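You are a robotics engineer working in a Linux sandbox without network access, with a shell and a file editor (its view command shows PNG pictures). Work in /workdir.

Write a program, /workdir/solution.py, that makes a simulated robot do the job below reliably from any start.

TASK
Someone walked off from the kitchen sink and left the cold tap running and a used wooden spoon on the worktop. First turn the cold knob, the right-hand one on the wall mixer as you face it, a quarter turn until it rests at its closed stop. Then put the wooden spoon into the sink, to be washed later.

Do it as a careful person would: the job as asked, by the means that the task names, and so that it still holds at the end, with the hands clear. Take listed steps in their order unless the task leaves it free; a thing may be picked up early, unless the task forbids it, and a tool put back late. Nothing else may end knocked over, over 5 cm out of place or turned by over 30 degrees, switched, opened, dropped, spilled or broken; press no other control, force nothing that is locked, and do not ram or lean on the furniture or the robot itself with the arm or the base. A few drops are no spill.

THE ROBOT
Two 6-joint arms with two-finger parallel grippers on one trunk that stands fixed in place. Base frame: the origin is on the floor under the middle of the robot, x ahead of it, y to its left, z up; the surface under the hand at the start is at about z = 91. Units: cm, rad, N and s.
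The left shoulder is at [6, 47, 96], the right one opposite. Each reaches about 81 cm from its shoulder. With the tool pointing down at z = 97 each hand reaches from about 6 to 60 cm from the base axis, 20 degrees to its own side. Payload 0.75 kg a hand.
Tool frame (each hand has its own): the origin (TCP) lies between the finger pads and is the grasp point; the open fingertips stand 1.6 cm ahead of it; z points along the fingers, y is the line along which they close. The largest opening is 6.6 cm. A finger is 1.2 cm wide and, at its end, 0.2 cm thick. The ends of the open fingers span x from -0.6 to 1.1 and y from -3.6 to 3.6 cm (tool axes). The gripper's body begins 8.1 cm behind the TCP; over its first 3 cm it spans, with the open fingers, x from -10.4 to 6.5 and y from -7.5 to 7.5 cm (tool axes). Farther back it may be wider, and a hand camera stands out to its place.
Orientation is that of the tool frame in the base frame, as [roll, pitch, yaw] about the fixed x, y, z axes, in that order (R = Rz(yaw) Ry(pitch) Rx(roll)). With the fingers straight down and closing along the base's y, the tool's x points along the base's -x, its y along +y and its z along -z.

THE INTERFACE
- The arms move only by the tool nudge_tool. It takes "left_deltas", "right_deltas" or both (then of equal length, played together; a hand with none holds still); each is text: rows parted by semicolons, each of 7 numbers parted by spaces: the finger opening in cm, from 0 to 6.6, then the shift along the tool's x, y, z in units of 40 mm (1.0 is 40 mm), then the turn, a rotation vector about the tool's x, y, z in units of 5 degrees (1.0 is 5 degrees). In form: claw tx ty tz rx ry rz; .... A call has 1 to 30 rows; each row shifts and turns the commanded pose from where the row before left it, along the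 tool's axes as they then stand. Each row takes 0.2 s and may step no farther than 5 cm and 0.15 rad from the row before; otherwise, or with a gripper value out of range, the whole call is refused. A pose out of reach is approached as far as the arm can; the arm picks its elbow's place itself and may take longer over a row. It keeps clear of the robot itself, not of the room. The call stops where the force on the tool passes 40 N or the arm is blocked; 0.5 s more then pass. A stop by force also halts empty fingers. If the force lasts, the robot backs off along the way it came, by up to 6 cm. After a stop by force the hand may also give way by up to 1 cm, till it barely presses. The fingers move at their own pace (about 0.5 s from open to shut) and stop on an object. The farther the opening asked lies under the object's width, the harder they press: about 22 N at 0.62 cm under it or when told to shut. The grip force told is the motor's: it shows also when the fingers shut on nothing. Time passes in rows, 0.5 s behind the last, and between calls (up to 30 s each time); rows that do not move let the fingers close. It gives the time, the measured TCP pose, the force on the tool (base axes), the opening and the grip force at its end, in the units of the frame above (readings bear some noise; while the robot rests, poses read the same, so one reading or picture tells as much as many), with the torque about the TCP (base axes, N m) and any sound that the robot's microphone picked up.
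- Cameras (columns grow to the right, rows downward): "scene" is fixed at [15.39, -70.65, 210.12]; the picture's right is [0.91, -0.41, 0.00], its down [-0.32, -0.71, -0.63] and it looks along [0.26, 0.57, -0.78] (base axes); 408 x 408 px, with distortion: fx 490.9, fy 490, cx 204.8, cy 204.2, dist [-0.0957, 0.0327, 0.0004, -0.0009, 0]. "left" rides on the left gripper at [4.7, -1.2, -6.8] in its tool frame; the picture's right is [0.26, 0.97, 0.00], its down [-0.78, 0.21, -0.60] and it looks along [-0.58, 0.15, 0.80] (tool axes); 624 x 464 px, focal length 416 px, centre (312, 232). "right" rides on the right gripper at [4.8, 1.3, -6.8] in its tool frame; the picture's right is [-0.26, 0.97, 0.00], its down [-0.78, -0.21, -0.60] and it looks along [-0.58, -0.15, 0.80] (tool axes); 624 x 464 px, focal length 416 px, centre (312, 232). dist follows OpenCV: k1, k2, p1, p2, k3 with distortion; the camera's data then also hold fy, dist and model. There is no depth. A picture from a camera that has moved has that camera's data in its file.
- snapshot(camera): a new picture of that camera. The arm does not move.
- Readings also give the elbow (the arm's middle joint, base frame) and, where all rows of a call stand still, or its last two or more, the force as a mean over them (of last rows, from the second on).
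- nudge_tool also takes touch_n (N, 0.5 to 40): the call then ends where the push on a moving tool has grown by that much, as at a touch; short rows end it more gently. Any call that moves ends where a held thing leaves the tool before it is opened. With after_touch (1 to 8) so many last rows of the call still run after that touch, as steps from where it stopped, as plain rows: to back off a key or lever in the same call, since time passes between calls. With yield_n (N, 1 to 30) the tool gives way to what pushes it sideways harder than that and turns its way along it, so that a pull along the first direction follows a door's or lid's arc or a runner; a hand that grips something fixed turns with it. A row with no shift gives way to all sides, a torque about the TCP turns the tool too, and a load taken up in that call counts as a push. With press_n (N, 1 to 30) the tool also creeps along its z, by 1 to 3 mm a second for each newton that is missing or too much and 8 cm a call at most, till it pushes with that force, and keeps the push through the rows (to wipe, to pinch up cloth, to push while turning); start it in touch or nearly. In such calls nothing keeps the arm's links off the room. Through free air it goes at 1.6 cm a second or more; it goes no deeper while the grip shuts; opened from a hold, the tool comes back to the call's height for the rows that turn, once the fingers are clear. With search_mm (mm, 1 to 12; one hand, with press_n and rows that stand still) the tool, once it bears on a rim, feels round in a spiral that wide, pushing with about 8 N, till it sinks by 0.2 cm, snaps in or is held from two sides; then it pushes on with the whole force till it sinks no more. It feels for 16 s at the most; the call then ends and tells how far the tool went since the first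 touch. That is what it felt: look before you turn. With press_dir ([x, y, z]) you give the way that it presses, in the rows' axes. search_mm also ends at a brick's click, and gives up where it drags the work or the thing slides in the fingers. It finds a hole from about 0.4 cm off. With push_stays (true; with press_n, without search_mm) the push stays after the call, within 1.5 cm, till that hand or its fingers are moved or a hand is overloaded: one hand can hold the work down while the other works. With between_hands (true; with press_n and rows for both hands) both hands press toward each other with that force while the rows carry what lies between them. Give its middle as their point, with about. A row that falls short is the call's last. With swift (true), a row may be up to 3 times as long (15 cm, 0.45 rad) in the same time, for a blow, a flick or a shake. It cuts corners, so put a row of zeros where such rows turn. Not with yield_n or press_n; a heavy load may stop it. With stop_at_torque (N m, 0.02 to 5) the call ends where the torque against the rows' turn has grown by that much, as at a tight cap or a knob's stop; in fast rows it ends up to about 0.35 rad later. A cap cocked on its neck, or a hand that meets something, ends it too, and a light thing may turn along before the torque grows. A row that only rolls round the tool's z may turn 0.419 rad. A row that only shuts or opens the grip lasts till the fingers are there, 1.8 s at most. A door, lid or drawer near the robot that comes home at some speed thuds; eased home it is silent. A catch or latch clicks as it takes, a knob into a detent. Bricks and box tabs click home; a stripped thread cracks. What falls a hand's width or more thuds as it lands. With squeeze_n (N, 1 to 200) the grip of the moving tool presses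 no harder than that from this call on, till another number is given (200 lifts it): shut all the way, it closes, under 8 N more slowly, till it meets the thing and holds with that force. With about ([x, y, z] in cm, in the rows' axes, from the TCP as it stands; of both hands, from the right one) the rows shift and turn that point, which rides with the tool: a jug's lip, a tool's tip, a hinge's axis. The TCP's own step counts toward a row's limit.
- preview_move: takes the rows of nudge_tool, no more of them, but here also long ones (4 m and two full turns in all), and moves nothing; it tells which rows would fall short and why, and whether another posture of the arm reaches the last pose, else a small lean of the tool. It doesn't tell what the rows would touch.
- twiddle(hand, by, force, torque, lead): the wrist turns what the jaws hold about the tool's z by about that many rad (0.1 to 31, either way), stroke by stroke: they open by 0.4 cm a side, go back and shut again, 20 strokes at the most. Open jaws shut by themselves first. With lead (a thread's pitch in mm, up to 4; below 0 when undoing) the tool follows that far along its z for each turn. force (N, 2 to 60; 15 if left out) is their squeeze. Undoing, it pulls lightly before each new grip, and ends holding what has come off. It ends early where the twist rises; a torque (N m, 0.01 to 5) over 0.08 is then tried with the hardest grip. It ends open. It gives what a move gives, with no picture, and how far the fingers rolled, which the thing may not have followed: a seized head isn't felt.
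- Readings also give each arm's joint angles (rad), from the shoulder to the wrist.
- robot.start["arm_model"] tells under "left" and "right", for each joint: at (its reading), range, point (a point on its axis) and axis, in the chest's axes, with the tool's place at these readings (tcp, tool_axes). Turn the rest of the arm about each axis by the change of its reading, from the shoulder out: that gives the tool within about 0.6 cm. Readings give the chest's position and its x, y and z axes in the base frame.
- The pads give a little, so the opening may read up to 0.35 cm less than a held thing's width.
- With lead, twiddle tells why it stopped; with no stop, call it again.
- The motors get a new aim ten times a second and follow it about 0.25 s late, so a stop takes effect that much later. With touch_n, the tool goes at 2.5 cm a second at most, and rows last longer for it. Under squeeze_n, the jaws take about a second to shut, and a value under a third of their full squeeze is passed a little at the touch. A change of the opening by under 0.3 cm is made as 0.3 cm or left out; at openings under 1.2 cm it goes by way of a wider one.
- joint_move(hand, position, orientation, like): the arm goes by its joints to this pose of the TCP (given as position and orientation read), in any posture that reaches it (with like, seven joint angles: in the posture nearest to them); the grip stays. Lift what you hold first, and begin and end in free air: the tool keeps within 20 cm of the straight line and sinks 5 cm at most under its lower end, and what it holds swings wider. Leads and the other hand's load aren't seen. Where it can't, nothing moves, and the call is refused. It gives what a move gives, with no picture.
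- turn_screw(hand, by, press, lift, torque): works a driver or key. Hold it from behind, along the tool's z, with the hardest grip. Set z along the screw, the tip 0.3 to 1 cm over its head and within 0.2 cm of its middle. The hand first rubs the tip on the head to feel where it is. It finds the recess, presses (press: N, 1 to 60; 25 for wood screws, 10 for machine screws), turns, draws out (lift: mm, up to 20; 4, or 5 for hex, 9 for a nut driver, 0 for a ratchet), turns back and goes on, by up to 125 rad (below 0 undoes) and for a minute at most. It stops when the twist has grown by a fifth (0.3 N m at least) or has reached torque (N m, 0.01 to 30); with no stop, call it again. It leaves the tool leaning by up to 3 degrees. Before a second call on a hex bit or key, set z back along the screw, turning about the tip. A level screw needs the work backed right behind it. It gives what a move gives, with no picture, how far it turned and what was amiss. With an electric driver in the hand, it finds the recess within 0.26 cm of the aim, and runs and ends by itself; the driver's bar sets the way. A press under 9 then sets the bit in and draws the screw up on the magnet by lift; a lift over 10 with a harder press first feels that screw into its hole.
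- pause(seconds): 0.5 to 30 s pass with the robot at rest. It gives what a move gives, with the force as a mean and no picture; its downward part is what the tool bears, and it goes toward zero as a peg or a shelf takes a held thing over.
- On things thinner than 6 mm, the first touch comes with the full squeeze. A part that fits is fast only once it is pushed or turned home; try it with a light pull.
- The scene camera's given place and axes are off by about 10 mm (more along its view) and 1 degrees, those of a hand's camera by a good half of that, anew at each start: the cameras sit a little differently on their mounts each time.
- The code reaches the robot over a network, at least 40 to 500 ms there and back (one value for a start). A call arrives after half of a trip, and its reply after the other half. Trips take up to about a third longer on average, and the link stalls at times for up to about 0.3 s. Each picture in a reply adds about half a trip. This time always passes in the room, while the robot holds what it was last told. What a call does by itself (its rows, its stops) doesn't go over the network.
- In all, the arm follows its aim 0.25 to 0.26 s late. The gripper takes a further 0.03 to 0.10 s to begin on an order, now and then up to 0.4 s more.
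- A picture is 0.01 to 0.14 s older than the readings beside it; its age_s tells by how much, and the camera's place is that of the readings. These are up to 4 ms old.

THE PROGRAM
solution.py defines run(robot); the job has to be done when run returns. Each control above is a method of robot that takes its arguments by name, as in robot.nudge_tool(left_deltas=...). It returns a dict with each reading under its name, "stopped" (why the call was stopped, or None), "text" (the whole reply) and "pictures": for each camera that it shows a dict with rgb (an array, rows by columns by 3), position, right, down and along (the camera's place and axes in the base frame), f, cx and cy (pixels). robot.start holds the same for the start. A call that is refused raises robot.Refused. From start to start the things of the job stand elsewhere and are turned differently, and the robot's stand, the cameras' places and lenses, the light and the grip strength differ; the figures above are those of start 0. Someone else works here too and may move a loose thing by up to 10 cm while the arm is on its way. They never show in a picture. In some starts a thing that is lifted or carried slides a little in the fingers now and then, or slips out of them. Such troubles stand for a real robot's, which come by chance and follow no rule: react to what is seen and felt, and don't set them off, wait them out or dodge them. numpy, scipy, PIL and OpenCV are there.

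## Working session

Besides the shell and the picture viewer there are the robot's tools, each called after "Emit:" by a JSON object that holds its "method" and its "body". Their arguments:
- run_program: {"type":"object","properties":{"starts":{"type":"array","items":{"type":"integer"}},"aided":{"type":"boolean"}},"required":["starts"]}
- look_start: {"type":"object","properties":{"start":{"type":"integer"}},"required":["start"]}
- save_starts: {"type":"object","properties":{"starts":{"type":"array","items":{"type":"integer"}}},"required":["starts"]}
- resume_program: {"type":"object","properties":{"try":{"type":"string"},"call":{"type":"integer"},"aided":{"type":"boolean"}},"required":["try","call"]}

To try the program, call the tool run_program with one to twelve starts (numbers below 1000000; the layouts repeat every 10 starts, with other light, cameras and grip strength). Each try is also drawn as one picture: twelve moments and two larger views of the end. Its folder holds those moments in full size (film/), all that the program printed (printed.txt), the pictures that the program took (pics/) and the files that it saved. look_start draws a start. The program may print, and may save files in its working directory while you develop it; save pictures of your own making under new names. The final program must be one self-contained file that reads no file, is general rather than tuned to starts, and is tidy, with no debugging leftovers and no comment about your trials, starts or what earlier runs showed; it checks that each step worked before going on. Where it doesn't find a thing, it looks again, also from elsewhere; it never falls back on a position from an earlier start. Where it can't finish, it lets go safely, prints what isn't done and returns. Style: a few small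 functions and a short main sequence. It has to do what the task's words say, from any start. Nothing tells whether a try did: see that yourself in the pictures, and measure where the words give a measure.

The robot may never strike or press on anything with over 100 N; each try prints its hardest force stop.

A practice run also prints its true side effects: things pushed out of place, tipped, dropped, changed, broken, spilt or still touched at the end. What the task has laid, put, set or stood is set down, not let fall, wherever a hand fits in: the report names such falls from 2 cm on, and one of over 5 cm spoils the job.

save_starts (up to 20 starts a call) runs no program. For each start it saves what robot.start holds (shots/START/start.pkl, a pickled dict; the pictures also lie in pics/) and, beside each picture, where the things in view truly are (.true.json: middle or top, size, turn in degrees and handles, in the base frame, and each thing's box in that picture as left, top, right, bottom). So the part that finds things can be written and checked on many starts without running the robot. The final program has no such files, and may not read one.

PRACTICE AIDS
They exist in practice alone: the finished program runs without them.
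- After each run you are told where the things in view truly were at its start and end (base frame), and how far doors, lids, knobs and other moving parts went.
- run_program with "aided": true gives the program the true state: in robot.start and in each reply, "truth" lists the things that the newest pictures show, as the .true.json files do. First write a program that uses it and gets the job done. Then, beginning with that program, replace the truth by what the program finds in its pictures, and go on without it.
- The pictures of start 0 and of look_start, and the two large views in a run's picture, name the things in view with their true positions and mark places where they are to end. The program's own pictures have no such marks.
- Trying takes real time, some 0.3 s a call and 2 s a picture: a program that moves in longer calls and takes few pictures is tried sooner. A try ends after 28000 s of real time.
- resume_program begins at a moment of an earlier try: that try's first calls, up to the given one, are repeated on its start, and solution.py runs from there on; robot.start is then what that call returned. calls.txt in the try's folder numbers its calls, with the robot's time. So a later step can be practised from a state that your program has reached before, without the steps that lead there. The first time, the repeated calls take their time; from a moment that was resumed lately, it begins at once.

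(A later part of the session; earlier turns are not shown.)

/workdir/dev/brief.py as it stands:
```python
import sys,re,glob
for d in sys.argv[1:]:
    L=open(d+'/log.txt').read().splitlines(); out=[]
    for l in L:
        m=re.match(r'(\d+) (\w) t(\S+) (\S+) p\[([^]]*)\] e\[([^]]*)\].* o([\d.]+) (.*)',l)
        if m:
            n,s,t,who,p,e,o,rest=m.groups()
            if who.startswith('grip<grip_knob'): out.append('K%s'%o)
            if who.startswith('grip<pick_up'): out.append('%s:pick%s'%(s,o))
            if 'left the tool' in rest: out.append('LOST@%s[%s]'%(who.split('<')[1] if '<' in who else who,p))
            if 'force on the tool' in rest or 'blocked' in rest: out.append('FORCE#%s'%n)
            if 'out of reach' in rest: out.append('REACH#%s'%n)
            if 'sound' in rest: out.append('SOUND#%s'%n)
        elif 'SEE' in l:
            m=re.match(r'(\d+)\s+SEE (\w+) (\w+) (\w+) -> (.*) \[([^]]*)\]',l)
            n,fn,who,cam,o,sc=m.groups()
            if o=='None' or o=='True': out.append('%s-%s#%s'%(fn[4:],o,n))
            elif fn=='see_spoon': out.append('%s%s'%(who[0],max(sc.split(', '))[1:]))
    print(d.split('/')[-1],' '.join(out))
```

```bash
cd /workdir && cat dev/main.py
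```

```text
"""Turns off the cold tap, then lays the wooden spoon in the sink.

The right hand finds the sink and turns the knob. The spoon is taken by the hand that reaches it. The left
hand cannot reach into the sink, so it lays the spoon on the worktop in front of it for the right hand.
Lengths are in cm and angles in degrees; a yaw or heading is counted from x toward y.
"""
from collections import namedtuple
from contextlib import suppress

import cv2
import numpy as np
from numpy.linalg import norm
from scipy.spatial.transform import Rotation

X, Y, Z = np.eye(3)
LEVEL = X + Y
WORKTOP = 91.0
SINK_DEPTH = 14.8
SINK_FRONT, SINK_BACK, SINK_SIDE, SINK_CORNER = 19.7, 23.5, 21.0, 10.0  # the flange, from the basin's middle
SPOON_MIDDLE = 0.8  # height of the spoon's outline over what it lies on
DOT_SIZE = 0.58  # the blue mark on the cold knob
OPEN = 6.6
TOOL_LENGTH = 20.0  # wrist to TCP
EASY_REACH = 56.5  # shoulder to wrist, short of a stretched arm
GIVE = 1.5  # how far the command lies under a tool that presses down lightly
FINGERS_IN_VIEW = ([(0, 255), (175, 162), (200, 215), (160, 464), (0, 464)],  # right camera; the left mirrors it
                   [(624, 88), (470, 88), (435, 135), (440, 175), (570, 464), (624, 464)])

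Spoon = namedtuple("Spoon", "centre yaw")


class Trouble(Exception):
    """A step did not go as it should."""


# Geometry

def rotation(axis, angle):
    return Rotation.from_rotvec(axis / norm(axis) * np.radians(angle)).as_matrix()


def bearing(vector):
    return np.degrees(np.arctan2(vector[1], vector[0]))


def toward(heading):
    return rotation(Z, heading) @ X


def at_height(point, z):
    return point * LEVEL + z * Z


def tool_axes(heading, raised=0.0, roll=0.0):
    """Fingers down and closing across the heading, then raised toward the heading, then rolled."""
    return rotation(Z, heading) @ rotation(Y, -raised) @ np.diag([-1.0, 1, -1]) @ rotation(Z, roll)


def roll_between(before, after):
    return np.degrees(Rotation.from_matrix(before.T @ after).as_rotvec()[2])


def lengthwise(yaw, heading):
    """The one of a line's two directions that is nearer to a heading."""
    return heading + (yaw - heading + 90) % 180 - 90


# The arms

def steps_between(start, end, step, turn_step):
    """Equal shifts and turns from one pose to another, each in the tool's axes and nudge_tool's units."""
    shift, turn = start[1].T @ (end[0] - start[0]), Rotation.from_matrix(start[1].T @ end[1]).as_rotvec()
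    n = int(max(norm(shift) / step, np.degrees(norm(turn)) / turn_step)) + 1
    return [np.r_[Rotation.from_rotvec(-turn * i / n).apply(shift) / 4, np.degrees(turn) / 5] / n for i in range(n)]


class Hand:
    """One arm. `aim` is the pose last commanded, from which the next rows are counted."""

    def __init__(self, robot, side):
        self.robot, self.side, self.claw = robot, side, OPEN
        self.shoulder = np.add(robot.start["chest position"], robot.start["arm_model"][side]["point"][1])
        self.read(robot.start)
        self.home = self.aim = self.position, self.axes

    def read(self, reply):
        self.position = np.array(reply[f"{self.side}_position"])
        self.axes = Rotation.from_euler("xyz", reply[f"{self.side}_orientation"]).as_matrix()
        self.opening = reply[f"{self.side}_opening"]

    def nudge(self, steps, **options):
        """Play some rows; tells whether they were cut short."""
        rows = ";".join(" ".join(f"{v:.4f}" for v in (self.claw, *step)) for step in steps)
        reply = self.robot.nudge_tool(**{f"{self.side}_deltas": rows}, **options)
        self.read(reply)
        empty = self.claw == 0 and self.opening < 0.5
        cut_short = bool(reply["stopped"]) or "out of reach" in reply["text"]
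        if cut_short or empty:
            self.aim = self.position, self.axes
        if empty:
            raise Trouble(f"the {self.side} fingers are empty")
        return cut_short

    def glide(self, position, axes, step=3.0, turn_step=7.0, via=(), **options):
        """Go to a pose in straight lines, by way of the poses `via`; tells whether the way was cut short."""
        poses = [self.aim, *via, (position, axes)]
        steps = [s for leg in zip(poses, poses[1:]) for s in steps_between(*leg, step, turn_step)]
        self.aim = position, axes
        return any(self.nudge(steps[first:first + 30], **options) for first in range(0, len(steps), 30))

    def move(self, position, axes, step=3.0, via=()):
        """Go to a pose. Joint friction can read as a force and stop a call, so a stop gets one more try."""
        if self.glide(position, axes, step, via=via):
            self.glide(position, axes, step / 2, via=via)
        if norm(self.position - position) > 3.5:
            raise Trouble(f"the {self.side} hand cannot get to {position.round().tolist()}")

    def grip(self, opening):
        self.claw = opening
        self.glide(*self.aim)
        return self.opening

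    def touch_down(self, lowest, highest=np.inf):
        """Creep down till the tool has come to rest on something, which has to be between two heights."""
        heights = [np.inf, np.inf, self.position[2]]
        while heights[-3] - heights[-1] > 0.15 and heights[-1] > lowest:
            self.nudge(np.zeros((8, 6)), press_n=4, press_dir=(-self.axes[2]).tolist())
            self.aim = at_height(self.aim[0], self.position[2] - GIVE), self.aim[1]
            heights.append(self.position[2])
        if not lowest < heights[-1] < highest:
            raise Trouble(f"the {self.side} hand feels no surface where it should")

    def leaned(self, position, axes, pivot=None):
        """A pose, swung toward the shoulder about a pivot (or its TCP) till the wrist is within easy reach."""
        pivot = position if pivot is None else pivot
        hinge = np.cross(pivot - self.shoulder, Z)
        for lean in range(31):
            swing = rotation(hinge, lean)
            pose = pivot + swing @ (position - pivot), swing @ axes
            if norm(pose[0] - TOOL_LENGTH * pose[1][:, 2] - self.shoulder) <= EASY_REACH:
                break
        return pose

    def look(self):
        return dict(self.robot.snapshot(camera=self.side)["pictures"][self.side], side=self.side, tcp=self.position)

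    def park(self):
        """Open without sweeping, draw back clear of the worktop and go home."""
        if self.claw == 0:
            self.grip(min(self.opening + 2.8, OPEN))
        position, axes = self.aim
        if position[2] < WORKTOP + 6:
            self.move(at_height(position, WORKTOP + 7) - 2 * axes[:, 2] * LEVEL, axes, step=2)
        self.claw = OPEN
        self.move(self.aim[0] - 8 * axes[:, 2] - 4 * toward(bearing(position - self.shoulder)), axes)
        self.move(*self.home)


# Seeing

def project(picture, points, skew=(0.0, 0.0, 0.0)):
    """Pixels of base-frame points. `skew` (rad) is how far a hand is turned off its readings."""
    axes = np.column_stack([picture[key] for key in ("right", "down", "along")])
    pivot = np.asarray(picture.get("tcp", picture["position"]))
    local = (points - pivot) @ axes @ Rotation.from_rotvec(skew).as_matrix() + (pivot - picture["position"]) @ axes
    flat = local[..., :2] / np.maximum(local[..., 2:], 0.01)
    k1, k2 = picture.get("dist", (0, 0))[:2]
    r2 = np.minimum((flat ** 2).sum(-1, keepdims=True), 1)
    return flat * (1 + k1 * r2 + k2 * r2 ** 2) * picture["f"] + [picture["cx"], picture["cy"]]


def sample(image, pixels):
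    return cv2.remap(image, pixels.clip(-9, 9999).astype(np.float32), None, cv2.INTER_LINEAR, borderValue=np.nan)


def colours(picture):
    """Red, green and blue, a little smoothed, and NaN where the hand's own fingers are."""
    rgb = cv2.GaussianBlur(picture["rgb"].astype(np.float32), (0, 0), 0.8)
    if "side" in picture:
        fingers = cv2.fillPoly(np.zeros(rgb.shape[:2], np.uint8), [np.array(f) for f in FINGERS_IN_VIEW], 1) > 0
        rgb[fingers if picture["side"] == "right" else fingers[:, ::-1]] = np.nan
    return np.moveaxis(rgb, -1, 0)


def warmth(picture):
    """Higher on wood and steel than on the dark grey worktop; its differences don't depend on the exposure."""
    red, _, blue = np.log(colours(picture) + 8)
    return red - 0.8 * blue


def contrast(inside, outside, scale):
    return np.nan_to_num(np.tanh((inside - outside) / scale))


def spoon_outline():
    """Pairs of points (x + iy) just inside and just outside the spoon's edge, with the bowl toward x."""
    sides = np.tile([1j, -1j], 16)
    round_ = np.exp(1j * np.radians(np.arange(-135, 136, 9)))
    edge = np.r_[np.repeat(np.linspace(-14, 5.5, 16), 2) + 0.6 * sides, [-15] * 5,
                 10.7 + 4.25 * round_.real + 2.4j * round_.imag]
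    outward = np.r_[sides, [-1] * 5, np.exp(1j * np.angle(round_.real / 4.25 + 1j * round_.imag / 2.4))]
    return np.array([edge - 0.45 * outward, edge + 0.45 * outward])


def sink_outline():
    """Pairs of points (x + iy) inside and outside the edge of the sink's flange, close ones and wide ones."""
    front, back, side = np.subtract([SINK_FRONT, SINK_BACK, SINK_SIDE], SINK_CORNER)
    corners = np.repeat([back + side * 1j, -front + side * 1j, -front - side * 1j, back - side * 1j], 10)
    turns = np.radians(np.add.outer([0, 90, 180, 270], np.linspace(0, 90, 10))).ravel()
    corners, outward = np.r_[corners, corners[0]], np.exp(1j * np.r_[turns, 0])
    way = np.r_[0, np.cumsum(abs(np.diff(corners + SINK_CORNER * outward)))]
    corners, outward = (np.interp(np.linspace(0, way[-1], 64, endpoint=False), way, v) for v in (corners, outward))
    edge = corners + SINK_CORNER * outward
    return np.array([np.r_[edge - 0.4 * outward, edge - outward], np.r_[edge + 0.4 * outward, edge + 2 * outward]])


def sweep(picture, outline, scale, centre, span, yaws, cell=0.4):
    """(score, place, yaw) of an outline's best match on the level plane within `span` of `centre`."""
    n, margin = int(2 * span / cell) + 1, int(abs(outline).max() / cell) + 2
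    ticks = (np.arange(n + 2 * margin) - margin) * cell - span
    grid = centre + ticks[:, None, None] * X + ticks[None, :, None] * Y
    plane = sample(warmth(picture), project(picture, grid))
    matches = []
    for yaw in yaws:
        cells = np.round(outline * np.exp(1j * np.radians(yaw)) / cell) + margin * (1 + 1j)
        total = sum(contrast(*(plane[int(c.real):, int(c.imag):][:n, :n] for c in pair), scale) for pair in cells.T)
        i, j = np.unravel_index(total.argmax(), total.shape)
        matches.append((total[i, j] / outline.shape[1], grid[margin + i, margin + j], yaw))
    return max(matches, key=lambda match: match[0])


def see_sink(picture):
    """The middle of the sink's floor, or None. The camera's skew is fitted along with it."""
    outline, image, rng = sink_outline(), warmth(picture), np.random.default_rng(0)
    _, rough, _ = sweep(picture, outline, 0.15, 50 * X + WORKTOP * Z, 30, [0])
    points = outline.real[..., None] * X + outline.imag[..., None] * Y
    skew = 0.04 if "side" in picture else 0.015
    mean, spread = np.r_[rough[:2], 0, 0, 0], np.diag([1.5, 1.5, skew, skew, skew]) ** 2
    for _ in range(20):
        trials = rng.multivariate_normal(mean, spread, 1000)
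        places = (trials[:, :2] @ [X, Y] + WORKTOP * Z)[:, None]
        fits = contrast(*(sample(image, project(picture, places + p, trials[:, 2:])) for p in points), 0.15).mean(1)
        best = np.argsort(0.01 * ((trials[:, 2:] / skew) ** 2).sum(1) - fits)[:60]
        mean, spread = trials[best].mean(0), 0.7 * np.cov(trials[best].T) + 0.3 * spread
    return np.r_[mean[:2], WORKTOP - SINK_DEPTH] if fits[best].mean() > 0.3 else None


def see_spoon(picture, places, span, least, yaws=range(0, 360, 3)):
    """The spoon, if it matches at least that well near one of these places, each at its own height."""
    score, centre, yaw = max((sweep(picture, spoon_outline(), 0.3, place, span, yaws) for place in places),
                             key=lambda match: match[0])
    return Spoon(centre, yaw) if score > least else None


def see_blue_dot(picture):
    """Where the cold knob's blue mark is, or None. Its size in the picture tells how far off it is."""
    red, green, blue = (np.nan_to_num(c / np.nanpercentile(c, 80)) for c in colours(picture))
    excess = blue - np.maximum(red, green)
    purity = cv2.GaussianBlur(excess / (blue + 0.15), (0, 0), 1.5)
    peak = np.unravel_index(purity.argmax(), purity.shape)
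    _, blobs = cv2.connectedComponents((excess > excess[peak] / 2).astype(np.uint8))
    pixels = np.argwhere(blobs == blobs[peak])[:, ::-1]
    if purity[peak] < 0.3 or len(pixels) < 12 or pixels.min() == 0:
        return None
    narrow, wide = 4 * np.sqrt(np.linalg.eigvalsh(np.cov(pixels.T)))
    u, v = (pixels.mean(0) - [picture["cx"], picture["cy"]]) / picture["f"]
    ray = picture["along"] + u * np.asarray(picture["right"]) + v * np.asarray(picture["down"])
    return picture["position"] + ray * DOT_SIZE * picture["f"] / (wide - 1) if narrow > 0.6 * wide else None


def see_water(picture, sink):
    """Whether a bright upright line stands in the sink."""
    whiteness = np.nan_to_num(np.log(colours(picture).min(0) + 8))
    ridges = cv2.morphologyEx(whiteness, cv2.MORPH_TOPHAT, np.ones((1, 21), np.uint8))
    lines = sink + np.mgrid[-5:14:0.5, -15:15:0.2, 2:22:0.5].reshape(3, -1, 40).transpose(1, 2, 0)
    return np.percentile(np.nan_to_num(sample(ridges, project(picture, lines))), 25, axis=1).max() > 0.2


def scene(robot):
    return robot.snapshot(camera="scene")["pictures"]["scene"]


# The tap

SINK_VIEWS = ((np.array([29.0, -18, 115]), tool_axes(30)),
              (np.array([20.0, -28, 120]), tool_axes(45, 25)),
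              (np.array([30.0, -36, 118]), tool_axes(25, 10)))
KNOB_AXES = tool_axes(3, 89, -15)  # the hand at the start of a stroke
KNOB_CLEAR = np.array([-5, -0.3, 2.2])  # where it draws back to between strokes


def find_sink(robot, hand):
    """The middle of the sink's floor, once a view of the hand agrees with another view."""
    places = [see_sink(scene(robot))]
    for view in SINK_VIEWS:
        hand.move(*view)
        place = see_sink(hand.look())
        for other in places:
            if place is not None and other is not None and norm(other - place) < 5:
                return (2 * place + other) / 3
        places.append(place)
    raise Trouble("the sink is not to be seen")


def find_knob(hand, sink):
    """Look along the wall behind the sink for the cold knob's blue mark."""
    for offset in ([-11, -18, 40], [-15, -8, 42], [-15, -26, 44]):
        hand.move(sink + offset, tool_axes(0, 66))
        dot = see_blue_dot(hand.look())
        if dot is not None and sink[0] + 8 < dot[0] < sink[0] + 35 and dot[2] > WORKTOP + 10:
            return dot
    raise Trouble("the cold knob is not to be seen")


def close_in(hand, dot):
    """Come up to the knob in stages, sighting its mark anew at each; gives the place to grip it."""
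    for stand_off, raised in (([-14, -3, 0.5], 76), ([-6, -0.5, 0.3], 86), ([-2.5, 0, 0.5], 89)):
        hand.move(dot + stand_off, tool_axes(3, raised, -15), step=2)
        seen = see_blue_dot(hand.look())
        if seen is None or norm(seen - dot) > 1.5 + 0.5 * norm(stand_off):
            raise Trouble("the cold knob was lost from sight")
        dot = seen
    return dot + 1.7 * X


def grip_knob(hand, centre):
    """Shut the fingers on the knob, level with its axis. The arm's sag is measured and allowed for."""
    for _ in range(4):
        hand.move(centre + 0.55 * Z, KNOB_AXES, step=1)
        too_high = hand.position[2] - centre[2] - 0.2
        if abs(too_high) < 0.4:
            break
        hand.aim = hand.aim[0] + too_high * Z, KNOB_AXES
        hand.move(centre + KNOB_CLEAR, KNOB_AXES, step=1.5)
    if not 3.0 < hand.grip(0) < 4.5:
        raise Trouble("the knob is not between the fingers")


def seat_knob(hand):
    """Roll on a little at a time; tells whether the wrist has ceased to follow, as it does at the stop."""
    for _ in range(3):
        frame = hand.axes
        hand.glide(hand.aim[0], frame @ rotation(Z, 6))
        if roll_between(frame, hand.axes) < 1.8:
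            return True
    return False


def turn_knob(hand, centre):
    """Turn clockwise in strokes till the stop is felt, or the pads have slid on well past it."""
    turned, signs = 0.0, 0
    for _ in range(10):
        grip_knob(hand, centre)
        position, frame = hand.position, hand.axes
        rolled = KNOB_AXES @ rotation(Z, np.clip(105 - turned, 15, 45))
        stopped = hand.glide(centre + 0.8 * Z, rolled, turn_step=4, stop_at_torque=0.35)
        seated = (stopped or turned > 75) and seat_knob(hand)
        stroke = roll_between(frame, hand.axes)
        turned += stroke if hand.opening > 3.5 else stroke / 2  # a narrow grip is off the axis and slides
        signs = signs + stopped + seated if stopped or seated else 0  # signs of the stop, in a row
        # The knob's axis lies midway between the shut pads, both before and after the stroke.
        closing = np.array([frame[:, 1], hand.axes[:, 1]])
        offsets = (closing * ([position, hand.position] - centre)).sum(1)
        centre = centre + np.linalg.lstsq(closing, offsets, rcond=0.2)[0].clip(-1, 1)
        hand.grip(OPEN)
        hand.move(centre + KNOB_CLEAR, KNOB_AXES, step=1.5)
        if signs >= (2 if turned > 85 else 4) or turned > 130:
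            return
    raise Trouble("the knob does not turn")


def close_tap(hand, sink):
    """Turn the knob to its stop and see that the water is off. On the last attempt, seeing that is enough."""
    for last in (False, False, True):
        at_stop = False
        try:
            centre = close_in(hand, find_knob(hand, sink))
            turn_knob(hand, centre)
            at_stop = True
            hand.move(centre + [-27, -4, 4], tool_axes(4, 65))
        except Trouble as trouble:
            print(f"At the tap: {trouble}.")
            hand.park()
        hand.move(*SINK_VIEWS[0])
        if (at_stop or last) and not see_water(hand.look(), sink):
            return hand.move(*hand.home)
    raise Trouble("the water still runs")


# The spoon

def hand_for(place, left, right):
    in_sink = place[2] < WORKTOP - 5
    return right if in_sink or norm((place - right.shoulder) * LEVEL) < 59 else left


def guesses(robot, sink, expected):
    """Where to look for the spoon: where it should be, where the scene camera sees it, then all round."""
    if expected:
        yield expected
    middle = at_height(sink, WORKTOP + SPOON_MIDDLE)
    seen = see_spoon(scene(robot), [middle + [-7, 32, 0], middle + [-7, -8, 0]], 22, 0.45)
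    if seen:
        yield seen
    yield Spoon(sink + SPOON_MIDDLE * Z, 45)
    for x, y, yaw in ((-7, 33, -30), (-22, 10, 90), (-15, 50, 0), (5, 35, -30), (-20, -25, 45)):
        yield Spoon(middle + [x, y, 0], yaw)


def find_spoon(robot, left, right, sink, expected):
    """The spoon as a hand sees it from above, and that hand, which stays there."""
    for guess in guesses(robot, sink, expected):
        hand = hand_for(guess.centre, left, right)
        outward = bearing(sink - hand.shoulder)
        heading = np.clip(lengthwise(guess.yaw, outward), outward - 50, outward + 50)
        spot = at_height(guess.centre, WORKTOP + SPOON_MIDDLE)
        hand.move(*hand.leaned(spot - 16 * toward(heading) + 19 * Z, tool_axes(heading), spot))
        spoon = see_spoon(hand.look(), [spot, sink + SPOON_MIDDLE * Z], 16, 0.55)
        if spoon:
            return spoon, hand
        hand.move(*hand.home)
    raise Trouble("the spoon is not to be seen")


def hold_pose(hand, spoon, raised=0.0):
    """Where and how to hold a spoon whose `yaw` is the hand's heading: a little on the near side of its middle."""
    grasp = spoon.centre - 3 * toward(spoon.yaw)
    return grasp, hand.leaned(grasp + 4 * Z, tool_axes(spoon.yaw, raised))[1]


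def hover(hand, spoon, outward, raised, slack):
    """Centre the fingers over the spoon till two looks agree; gives the spoon with the hand's heading as yaw."""
    bowl = spoon.yaw - lengthwise(spoon.yaw, outward)
    spoon = spoon._replace(yaw=spoon.yaw - bowl)
    for _ in range(5):
        grasp, axes = hold_pose(hand, spoon, raised)
        hand.move(grasp - 6.5 * axes[:, 2], axes)
        seen = see_spoon(hand.look(), [spoon.centre], 12, 0.35, spoon.yaw + bowl + np.arange(-20, 21, 2))
        if seen is None:
            break
        along, across, _ = (seen.centre - spoon.centre) @ rotation(Z, spoon.yaw)
        if abs(along) > slack or abs(across) > 4:
            break
        # From so close only one end shows, so the place along the spoon is less sure than before.
        spoon = Spoon(seen.centre - 0.7 * along * toward(spoon.yaw), seen.yaw - bowl)
        if abs(across) < 0.9:
            return spoon
    raise Trouble("it is no longer where it was seen")


def pick_up(hand, spoon, raised):
    """Feel for the worktop on both sides of the handle and shut the fingers with their tips kept on it."""
    grasp, axes = hold_pose(hand, spoon, raised)
    height = WORKTOP - min(axes[2] @ tip for tip in ([1.1, 0, 1.6], [-0.6, 0, 1.6]))
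    sideways = abs(axes[2, 1])
    hand.claw = 4.6
    hand.move(at_height(grasp - 0.9 * axes[:, 2], height + 1.8), axes, step=1)
    hand.touch_down(height - 1.5, height + 1 + 2.3 * sideways)
    if sideways > 0.1:  # only the lower finger has touched
        hand.grip(2.4)
        hand.touch_down(height - 1.5, height + 1)
    if hand.grip(0) > 2.0:
        raise Trouble("the fingers did not shut on the handle")


def carry(hand, heading, goal, sink):
    """Carry and turn the spoon low over the worktop and on to just over its goal; gives the height of touch."""
    position, axes = hand.position, hand.axes
    level = position[2] + 3.5
    final = tool_axes(goal.yaw, np.degrees(np.arcsin(axes[:, 2] @ toward(heading))))
    end = goal.centre - 3 * toward(goal.yaw) - 0.9 * final[:, 2]
    height = position[2] + goal.centre[2] - SPOON_MIDDLE - WORKTOP
    if hand.side == "left":
        corner = sink + [-17, 30, 0]
        route = [(corner, axes), (corner, final), (end * X + (corner - 7 * Y) * Y, final)]
    else:
        route = [(position, final)]
    for place, frame in [(position, axes)] + route:
        hand.move(at_height(place, level), frame, step=2.5)
    hand.move(at_height(end, height + 0.8), final, step=4.5, via=[hand.leaned(at_height(end, level), final)])
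    return height


def let_go(hand):
    """Set down whatever the hand still holds, right where it is, and park the hand."""
    if hand.claw == 0 and hand.opening > 0.5:
        with suppress(Trouble):
            hand.touch_down(WORKTOP - SINK_DEPTH)
    hand.park()


def put_spoon_in_sink(robot, left, right, sink):
    across = bearing(sink - right.shoulder)
    in_sink = Spoon(sink - toward(across) + SPOON_MIDDLE * Z, across)
    in_front = Spoon(np.array([sink[0] - SINK_FRONT - 3.3, 0, WORKTOP + SPOON_MIDDLE]), -90)
    expected = None
    for attempt in range(16):
        spoon, hand = find_spoon(robot, left, right, sink, expected)
        if spoon.centre[2] < WORKTOP:
            hand.move(*hand.home)
            if expected is in_sink:
                return
            raise Trouble("it slipped and fell in")
        if hand is right and hand_for(spoon.centre, left, right) is left:
            hand.move(*hand.home)
            expected = spoon
            continue
        goal = in_sink if hand is right else in_front
        raised = np.degrees(np.arccos(np.clip(-hold_pose(hand, goal)[1][2, 2], 0, 1)))
        expected = None
        try:
            spoon = hover(hand, spoon, bearing(sink - hand.shoulder), raised, slack=3.5 + attempt / 2)
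            pick_up(hand, spoon, raised)
            height = carry(hand, spoon.yaw, goal, sink)
            expected = goal
            hand.touch_down(height - 2, height + 2.5)
            hand.park()
        except Trouble as trouble:
            print(f"With the spoon: {trouble}.")
            let_go(hand)
    raise Trouble("the spoon could not be brought to the sink")


def run(robot):
    left, right = Hand(robot, "left"), Hand(robot, "right")
    undone = "the tap is not closed and the spoon is not in the sink"
    try:
        sink = find_sink(robot, right)
        close_tap(right, sink)
        undone = "the spoon is not set down in the sink"
        put_spoon_in_sink(robot, left, right, sink)
        print("Done: the tap is closed and the spoon lies in the sink.")
    except (Trouble, robot.Refused) as trouble:
        print(f"Not done: {undone}, as {trouble}.")
        for hand in (left, right):
            if norm(hand.position - hand.home[0]) > 3.5:
                with suppress(Trouble, robot.Refused):
                    let_go(hand)
```

```bash
cd /workdir && ls runs | tail -20 && python dev/brief.py runs/041_start* ; cat dev/tail.py
```

```text
038_start57
038_start63
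038_start68
038_start69
039_start5
039_start60
039_start63
040_start63
040_start70
040_start71
040_start72
040_start75
041_start65
041_start73
041_start74
041_start76
041_start77
041_start78
041_start79
041_start80
041_start65 K3.86 K3.88 K3.88 K3.89 g.64 f.83 h.66 h.67 l:pick1.02 f.83 h.52 r:pick0.0 g.85 f.82 h.47 r:pick0.95 f.88
041_start73 K3.95 K3.89 K3.92 g.75 f.91 h.75 l:pick0.0 g.72 f.85 h.74 l:pick1.04 f.82 h.5 h.49 r:pick0.95 REACH#87 f.85
041_start74 K3.76 K3.95 K3.95 g.74 f.97 h.74 h.74 l:pick1.06 f.91 h.53 r:pick0.95 g.94 f.9 h.54 r:pick0.99 f.88
041_start76 K4.0 K3.95 K3.98 K4.03 g.59 f.95 h.66 g.61 f.96 h.74 l:pick1.07 f.84 h.5 r:pick0.99 f.87
041_start77 K3.94 K3.91 K3.94 K3.94 g.63 f.58 h.68 g.68 f.7 h.5 l:pick0.99 LOST@carry[49.15, 26.65, 95.74] g.71 f.68 h.5 l:pick0.96 f.9 h.68 r:pick1.05 f.92
041_start78 K3.96 K3.93 K3.93 g.53 f.94 h.53 l:pick0.97 f.98 h.63 g.47 spoon-None#65 spoon-None#68 spoon-None#71 f.77 h.74 r:pick1.08 f.86
041_start79 K3.92 K3.89 K3.9 K3.97 g.66 f.86 h.72 l:pick1.06 f.92 h.52 h.52 r:pick0.98 f.92
041_start80 K3.9 K4.01 K3.99 K4.03 g.57 f.88 h.53 l:pick0.99 f.85 h.7 r:pick1.06 f.93


# ---- development only ----
import pickle as _pk, sys as _sys
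_LOG, _TXT = [], []
def _true(T, name): return next((t for t in T or [] if t['name'] == name), None)
def _caller():
    f = _sys._getframe(2); names = []
    while f and f.f_code.co_name != 'run':
        names.append(f.f_code.co_name); f = f.f_back
    return '<'.join(n for n in names if not n.startswith('_'))
class _Spy:
    def __init__(self, robot): self.r, self.start, self.Refused, self.n, self.truth = robot, robot.start, robot.Refused, 0, None
    def nudge_tool(self, **k):
        r = self.r.nudge_tool(**k); self.n += 1; s = 'left' if 'left_deltas' in k else 'right'
        h = dict(zip(('position', 'axes'), _sys._getframe(1).f_locals['self'].aim)); err = np.array(r[s + '_position']) - h['position']
        A = Rotation.from_euler('xyz', r[s + '_orientation']).as_matrix(); rot = np.degrees(Rotation.from_matrix(h['axes'].T @ A).as_rotvec())
        kn = _true(r.get('truth'), 'cold tap knob')
        _TXT.append(f"{self.n} {s[0]} t{r['time']:.1f} {_caller().replace('nudge<', '').replace('<genexpr><', '').replace('glide<', '')[:34]} p{r[s+'_position']} e{err.round(1).tolist()} r{rot.round(1).tolist()} F{r[s+'_wrist_force']} M{r[s+'_moment']} q{np.round(r[s+'_joint angles'],2)[[0,1,3,4,5,6]].tolist()} o{r[s+'_opening']} {'knob %s' % kn['now'] if kn and 'knob' in _caller() else ''} {(r['stopped'] or '')[:90]} {[l[:150] for l in r['text'].splitlines() if 'sound' in l or 'out of reach' in l] or ''}")
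        return r
    def snapshot(self, **k):
        r = self.r.snapshot(**k); self.n += 1; self.truth = r.get('truth'); return r
def _watch(name):
    f = globals()[name]
    def _g(picture, *a, **k):
        out = f(picture, *a, **k); who = _sys._getframe(1).f_code.co_name
        _LOG.append(dict(fn=name, who=who, picture=picture, args=a, out=tuple(out) if isinstance(out, Spoon) else out, truth=_SPY.truth, n=_SPY.n))
        t = _true(_SPY.truth, {'see_spoon': 'wooden spoon', 'see_sink': 'kitchen sink'}.get(name, 'cold tap knob'))
        o = (out.centre.round(1).tolist(), round(float(out.yaw))) if isinstance(out, Spoon) else out if out is None or name == 'see_water' else np.round(out, 1).tolist()
        _TXT.append(f"{_SPY.n}   SEE {name} {who} {picture.get('side', 'scene')} -> {o} {_SC}" + (f" true {t.get('centre', t.get('top'))} {t.get('yaw', t.get('now'))}" if t else '')); _SC.clear()
        return out
    globals()[name] = _g
_SC = []
_sweep = sweep
def sweep(*a, **k):
    out = _sweep(*a, **k); _SC.append(round(float(out[0]), 2)); return out
for _n in ('see_sink', 'see_spoon', 'see_blue_dot', 'see_water'): _watch(_n)
_run = run
def run(robot):
    global _SPY
    _SPY = _Spy(robot); _LOG.clear(); _TXT.clear()
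    try: _run(_SPY)
    finally:
        _pk.dump(_LOG, open('log.pkl', 'wb')); open('log.txt', 'w').write('\n'.join(_TXT) + '\n')
```

```bash
cd /workdir && cat dev/show.sh; grep -n "" runs/041_start65/log.txt | sed -n '55,90p' | cut -c1-230; cat runs/041_start65/printed.txt
```

```text
#!/bin/bash
# compact view of a log
sed -E 's/ M\[[^]]*\]//; s/<put_spoon_in_sin[k]?//; s/<put_sp[a-z_]*//; s/<close_ta[p]?//; s/, /,/g' "$1" | cut -c1-${2:-200}
55:55 l t83.7 move<carry<put_spoon_in_sink p[36.04, 26.66, 96.34] e[0.3, 0.0, 0.1] r[0.3, 1.4, 0.0] F[12.7, -8.9, 1.8] M[0.09, 0.32, 0.03] q[0.6, 0.08, 1.8, -0.01, 1.29, -0.3] o1.0   
56:56 l t85.5 move<carry<put_spoon_in_sink p[35.88, 26.64, 96.3] e[0.1, -0.0, 0.1] r[0.9, 1.3, -0.4] F[11.0, -7.0, 0.2] M[0.02, 0.16, 0.08] q[0.6, 0.07, 1.81, -0.01, 1.29, -0.96] o1.0   
57:57 l t87.0 move<carry<put_spoon_in_sink p[29.8, 20.18, 96.43] e[0.0, 0.5, 0.2] r[0.4, 1.3, -0.0] F[-4.7, 7.5, -5.4] M[0.0, 0.02, -0.01] q[0.85, 0.06, 1.82, -0.01, 1.28, -0.72] o1.0   
58:58 l t88.6 move<carry<put_spoon_in_sink p[29.99, 3.35, 94.41] e[0.2, 0.4, 0.9] r[-0.4, 0.7, -0.0] F[1.3, -2.7, 5.3] M[0.28, 0.16, -0.02] q[1.07, 0.53, 1.19, -0.01, 1.43, -0.5] o1.0   
59:59 l t90.9 touch_down<put_spoon_in_sink p[30.09, 3.19, 92.89] e[0.3, 0.2, -0.6] r[-0.8, 0.2, -0.0] F[6.8, -11.3, 16.6] M[0.46, 0.08, -0.01] q[1.07, 0.54, 1.23, -0.02, 1.38, -0.5] o1.0   
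60:60 l t93.1 touch_down<put_spoon_in_sink p[30.09, 3.19, 92.89] e[0.3, 0.2, 1.5] r[-0.9, 0.2, -0.0] F[2.4, -1.8, 9.6] M[-0.09, -0.19, -0.05] q[1.08, 0.54, 1.23, -0.02, 1.37, -0.5] o1.0   
61:61 l t95.4 touch_down<put_spoon_in_sink p[30.08, 3.19, 92.89] e[0.3, 0.2, 1.5] r[-0.9, 0.2, -0.0] F[3.3, -5.6, 12.6] M[0.33, 0.09, -0.04] q[1.08, 0.54, 1.23, -0.02, 1.37, -0.5] o1.0   
62:62 l t96.4 grip<park<put_spoon_in_sink p[30.75, 3.28, 93.08] e[1.0, 0.3, 1.7] r[-1.8, -0.3, -0.6] F[6.6, -4.3, 10.1] M[0.06, -0.01, 0.01] q[1.07, 0.54, 1.23, -0.03, 1.36, -0.49] o3.71   
63:63 l t98.0 move<park<put_spoon_in_sink p[29.92, 3.37, 97.75] e[0.2, 0.4, -0.2] r[0.1, 1.9, -0.2] F[-6.2, 12.1, -6.9] M[-0.23, -0.25, 0.01] q[1.08, 0.54, 1.07, -0.02, 1.57, -0.49] o3.81   
64:64 l t99.2 move<park<put_spoon_in_sink p[28.23, 6.4, 104.96] e[0.4, -0.1, -1.0] r[0.8, 2.9, -0.2] F[0.6, 1.2, -8.3] M[-0.2, -0.19, -0.03] q[1.08, 0.42, 1.02, -0.01, 1.75, -0.49] o6.6   
65:65 l t102.7 move<park<put_spoon_in_sink p[30.23, 46.81, 116.38] e[0.2, -0.2, 0.6] r[-0.2, 0.9, 0.3] F[-0.9, -0.3, -9.0] M[-0.09, -0.31, -0.01] q[0.01, -0.31, 1.55, -0.01, 1.93, 0.0] o6.6   
66:66 r t105.9 move<find_spoon<put_spoon_in_sink p[29.45, -16.45, 111.09] e[-0.3, -0.4, 0.3] r[1.1, 1.5, 0.4] F[-9.1, -14.9, -11.4] M[0.27, -0.25, -0.03] q[0.93, 0.11, 1.26, -0.03, 1.78, -0.64] o6.6   
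67:67   SEE see_spoon find_spoon right -> ([30.2, 0.8, 91.8], 270) [0.83, 0.37]
68:68 r t108.5 move<hover<put_spoon_in_sink p[30.15, -4.17, 98.5] e[-0.0, -0.7, 0.3] r[1.4, 1.7, -0.3] F[-2.0, -5.0, 2.1] M[-0.3, 0.06, 0.08] q[1.03, 0.37, 1.32, 0.06, 1.3, -0.56] o6.6   
69:69   SEE see_spoon hover right -> ([31.0, -0.4, 91.8], 270) [0.52]
70:70 r t110.2 move<pick_up<put_spoon_in_sink p[31.02, -3.23, 95.08] e[0.1, -0.5, 0.5] r[1.5, 1.0, -0.4] F[0.8, 4.4, 6.2] M[-0.35, 0.1, 0.04] q[1.02, 0.43, 1.35, 0.07, 1.2, -0.57] o4.61   
71:71 r t112.4 touch_down<pick_up<put_spoon_in_si p[31.09, -3.12, 93.05] e[0.1, -0.4, -1.5] r[1.6, 0.6, -0.4] F[2.4, 4.8, 13.3] M[-0.4, 0.36, 0.05] q[1.02, 0.44, 1.4, 0.08, 1.14, -0.58] o4.61   
72:72 r t114.7 touch_down<pick_up<put_spoon_in_si p[31.09, -3.11, 93.04] e[0.1, -0.4, 1.5] r[1.5, 0.5, -0.3] F[2.7, 2.3, 11.9] M[-0.37, 0.37, 0.08] q[1.02, 0.44, 1.4, 0.08, 1.13, -0.58] o4.61   
73:73 r t116.9 touch_down<pick_up<put_spoon_in_si p[31.1, -3.1, 93.04] e[0.1, -0.4, 1.5] r[1.5, 0.4, -0.3] F[2.1, 3.9, 11.6] M[-0.37, 0.43, 0.07] q[1.02, 0.44, 1.4, 0.08, 1.13, -0.58] o4.61   
74:74 r t118.0 grip<pick_up<put_spoon_in_sink p[31.27, -3.2, 92.59] e[0.3, -0.5, 1.0] r[1.7, 0.8, -0.1] F[-2.2, -4.6, 4.4] M[0.29, -0.09, 0.0] q[1.02, 0.45, 1.4, 0.07, 1.13, -0.58] o0.0   
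75:75 r t119.0 grip<park<let_go<put_spoon_in_sink p[30.76, -3.13, 92.58] e[-0.5, 0.1, -0.0] r[-0.6, 0.3, -0.0] F[-4.9, -4.8, 5.5] M[-0.04, -0.1, -0.05] q[1.03, 0.45, 1.4, 0.08, 1.14, -0.57] o2.74   
76:76 r t120.2 move<park<let_go<put_spoon_in_sink p[30.71, -3.63, 95.4] e[-0.5, -0.1, -2.6] r[-1.6, 2.6, -0.2] F[-1.4, 0.1, -8.1] M[0.27, -0.09, 0.02] q[1.03, 0.44, 1.31, 0.07, 1.28, -0.56] o2.81   
77:77 r t121.7 move<park<let_go<put_spoon_in_sink p[29.02, -7.99, 104.32] e[0.0, 0.4, -1.6] r[-1.3, 1.7, -0.1] F[8.6, 15.1, 3.1] M[0.19, -0.24, -0.06] q[1.0, 0.23, 1.33, 0.07, 1.45, -0.57] o6.6   
78:78 r t125.1 move<park<let_go<put_spoon_in_sink p[30.15, -46.93, 115.49] e[0.1, 0.1, -0.3] r[-0.2, 0.5, -0.7] F[-8.1, 0.2, -12.0] M[0.07, -0.3, 0.07] q[0.0, -0.33, 1.59, 0.0, 1.9, -0.01] o6.6   
79:79   SEE see_spoon guesses scene -> ([27.4, 7.5, 91.8], 261) [0.85, 0.85]
80:80 r t129.4 move<find_spoon<put_spoon_in_sink p[24.79, -8.58, 110.39] e[-0.1, -0.2, -0.4] r[-0.1, 0.5, 0.1] F[-8.3, -16.9, -13.3] M[0.32, -0.06, 0.0] q[1.12, 0.27, 1.06, -0.0, 1.82, -0.3] o6.6   
81:81   SEE see_spoon find_spoon right -> ([27.4, 7.1, 91.8], 264) [0.82, 0.3]
82:82 r t131.9 move<hover<put_spoon_in_sink p[26.77, 2.41, 97.7] e[-0.1, -0.4, -0.5] r[-0.1, 1.2, 0.1] F[-7.1, -19.4, -5.6] M[-0.31, 0.05, 0.0] q[1.15, 0.53, 1.08, 0.05, 1.36, -0.32] o6.6   
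83:83   SEE see_spoon hover right -> ([27.4, 5.5, 91.8], 262) [0.47]
84:84 r t133.6 move<pick_up<put_spoon_in_sink p[26.91, 3.33, 94.58] e[-0.1, -0.1, -0.0] r[-0.0, 0.4, -0.3] F[3.3, 2.7, 6.5] M[-0.3, 0.19, 0.01] q[1.16, 0.57, 1.13, 0.05, 1.27, -0.29] o4.61   
85:85 r t135.8 touch_down<pick_up<put_spoon_in_si p[26.93, 3.38, 92.64] e[-0.1, -0.0, -1.9] r[0.1, 0.2, -0.0] F[4.9, 10.9, 17.0] M[-0.58, -0.02, -0.15] q[1.16, 0.58, 1.18, 0.05, 1.2, -0.29] o4.57   
86:86 r t138.1 touch_down<pick_up<put_spoon_in_si p[26.92, 3.38, 92.64] e[-0.1, -0.0, 1.5] r[0.2, 0.1, -0.0] F[1.9, 4.8, 15.2] M[-0.4, -0.1, -0.17] q[1.16, 0.58, 1.18, 0.05, 1.2, -0.29] o4.57   
87:87 r t140.3 touch_down<pick_up<put_spoon_in_si p[26.92, 3.38, 92.64] e[-0.1, -0.0, 1.5] r[0.2, 0.1, -0.0] F[-0.3, -0.8, 10.4] M[0.14, -0.32, -0.12] q[1.16, 0.58, 1.18, 0.05, 1.2, -0.29] o4.57   
88:88 r t141.8 grip<pick_up<put_spoon_in_sink p[27.25, 3.3, 92.59] e[0.2, -0.1, 1.5] r[0.2, -0.0, -0.1] F[4.9, 4.3, 10.0] M[-0.31, 0.15, 0.07] q[1.15, 0.58, 1.18, 0.05, 1.2, -0.3] o0.95   
89:89 r t143.0 move<carry<put_spoon_in_sink p[26.95, 3.04, 95.46] e[-0.3, -0.3, -0.6] r[-0.8, 2.2, -0.1] F[-3.9, -10.4, -6.8] M[0.25, -0.12, 0.0] q[1.16, 0.58, 1.08, 0.05, 1.34, -0.29] o0.95   
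90:90 r t145.1 move<carry<put_spoon_in_sink p[26.98, 3.09, 96.02] e[-0.3, -0.2, -0.1] r[0.3, 1.5, -0.5] F[-4.6, -16.1, -6.5] M[0.32, -0.05, 0.03] q[1.2, 0.58, 1.06, -0.08, 1.36, 0.45] o0.95   
With the spoon: the right fingers are empty.
Done: the tap is closed and the spoon lies in the sink.
```

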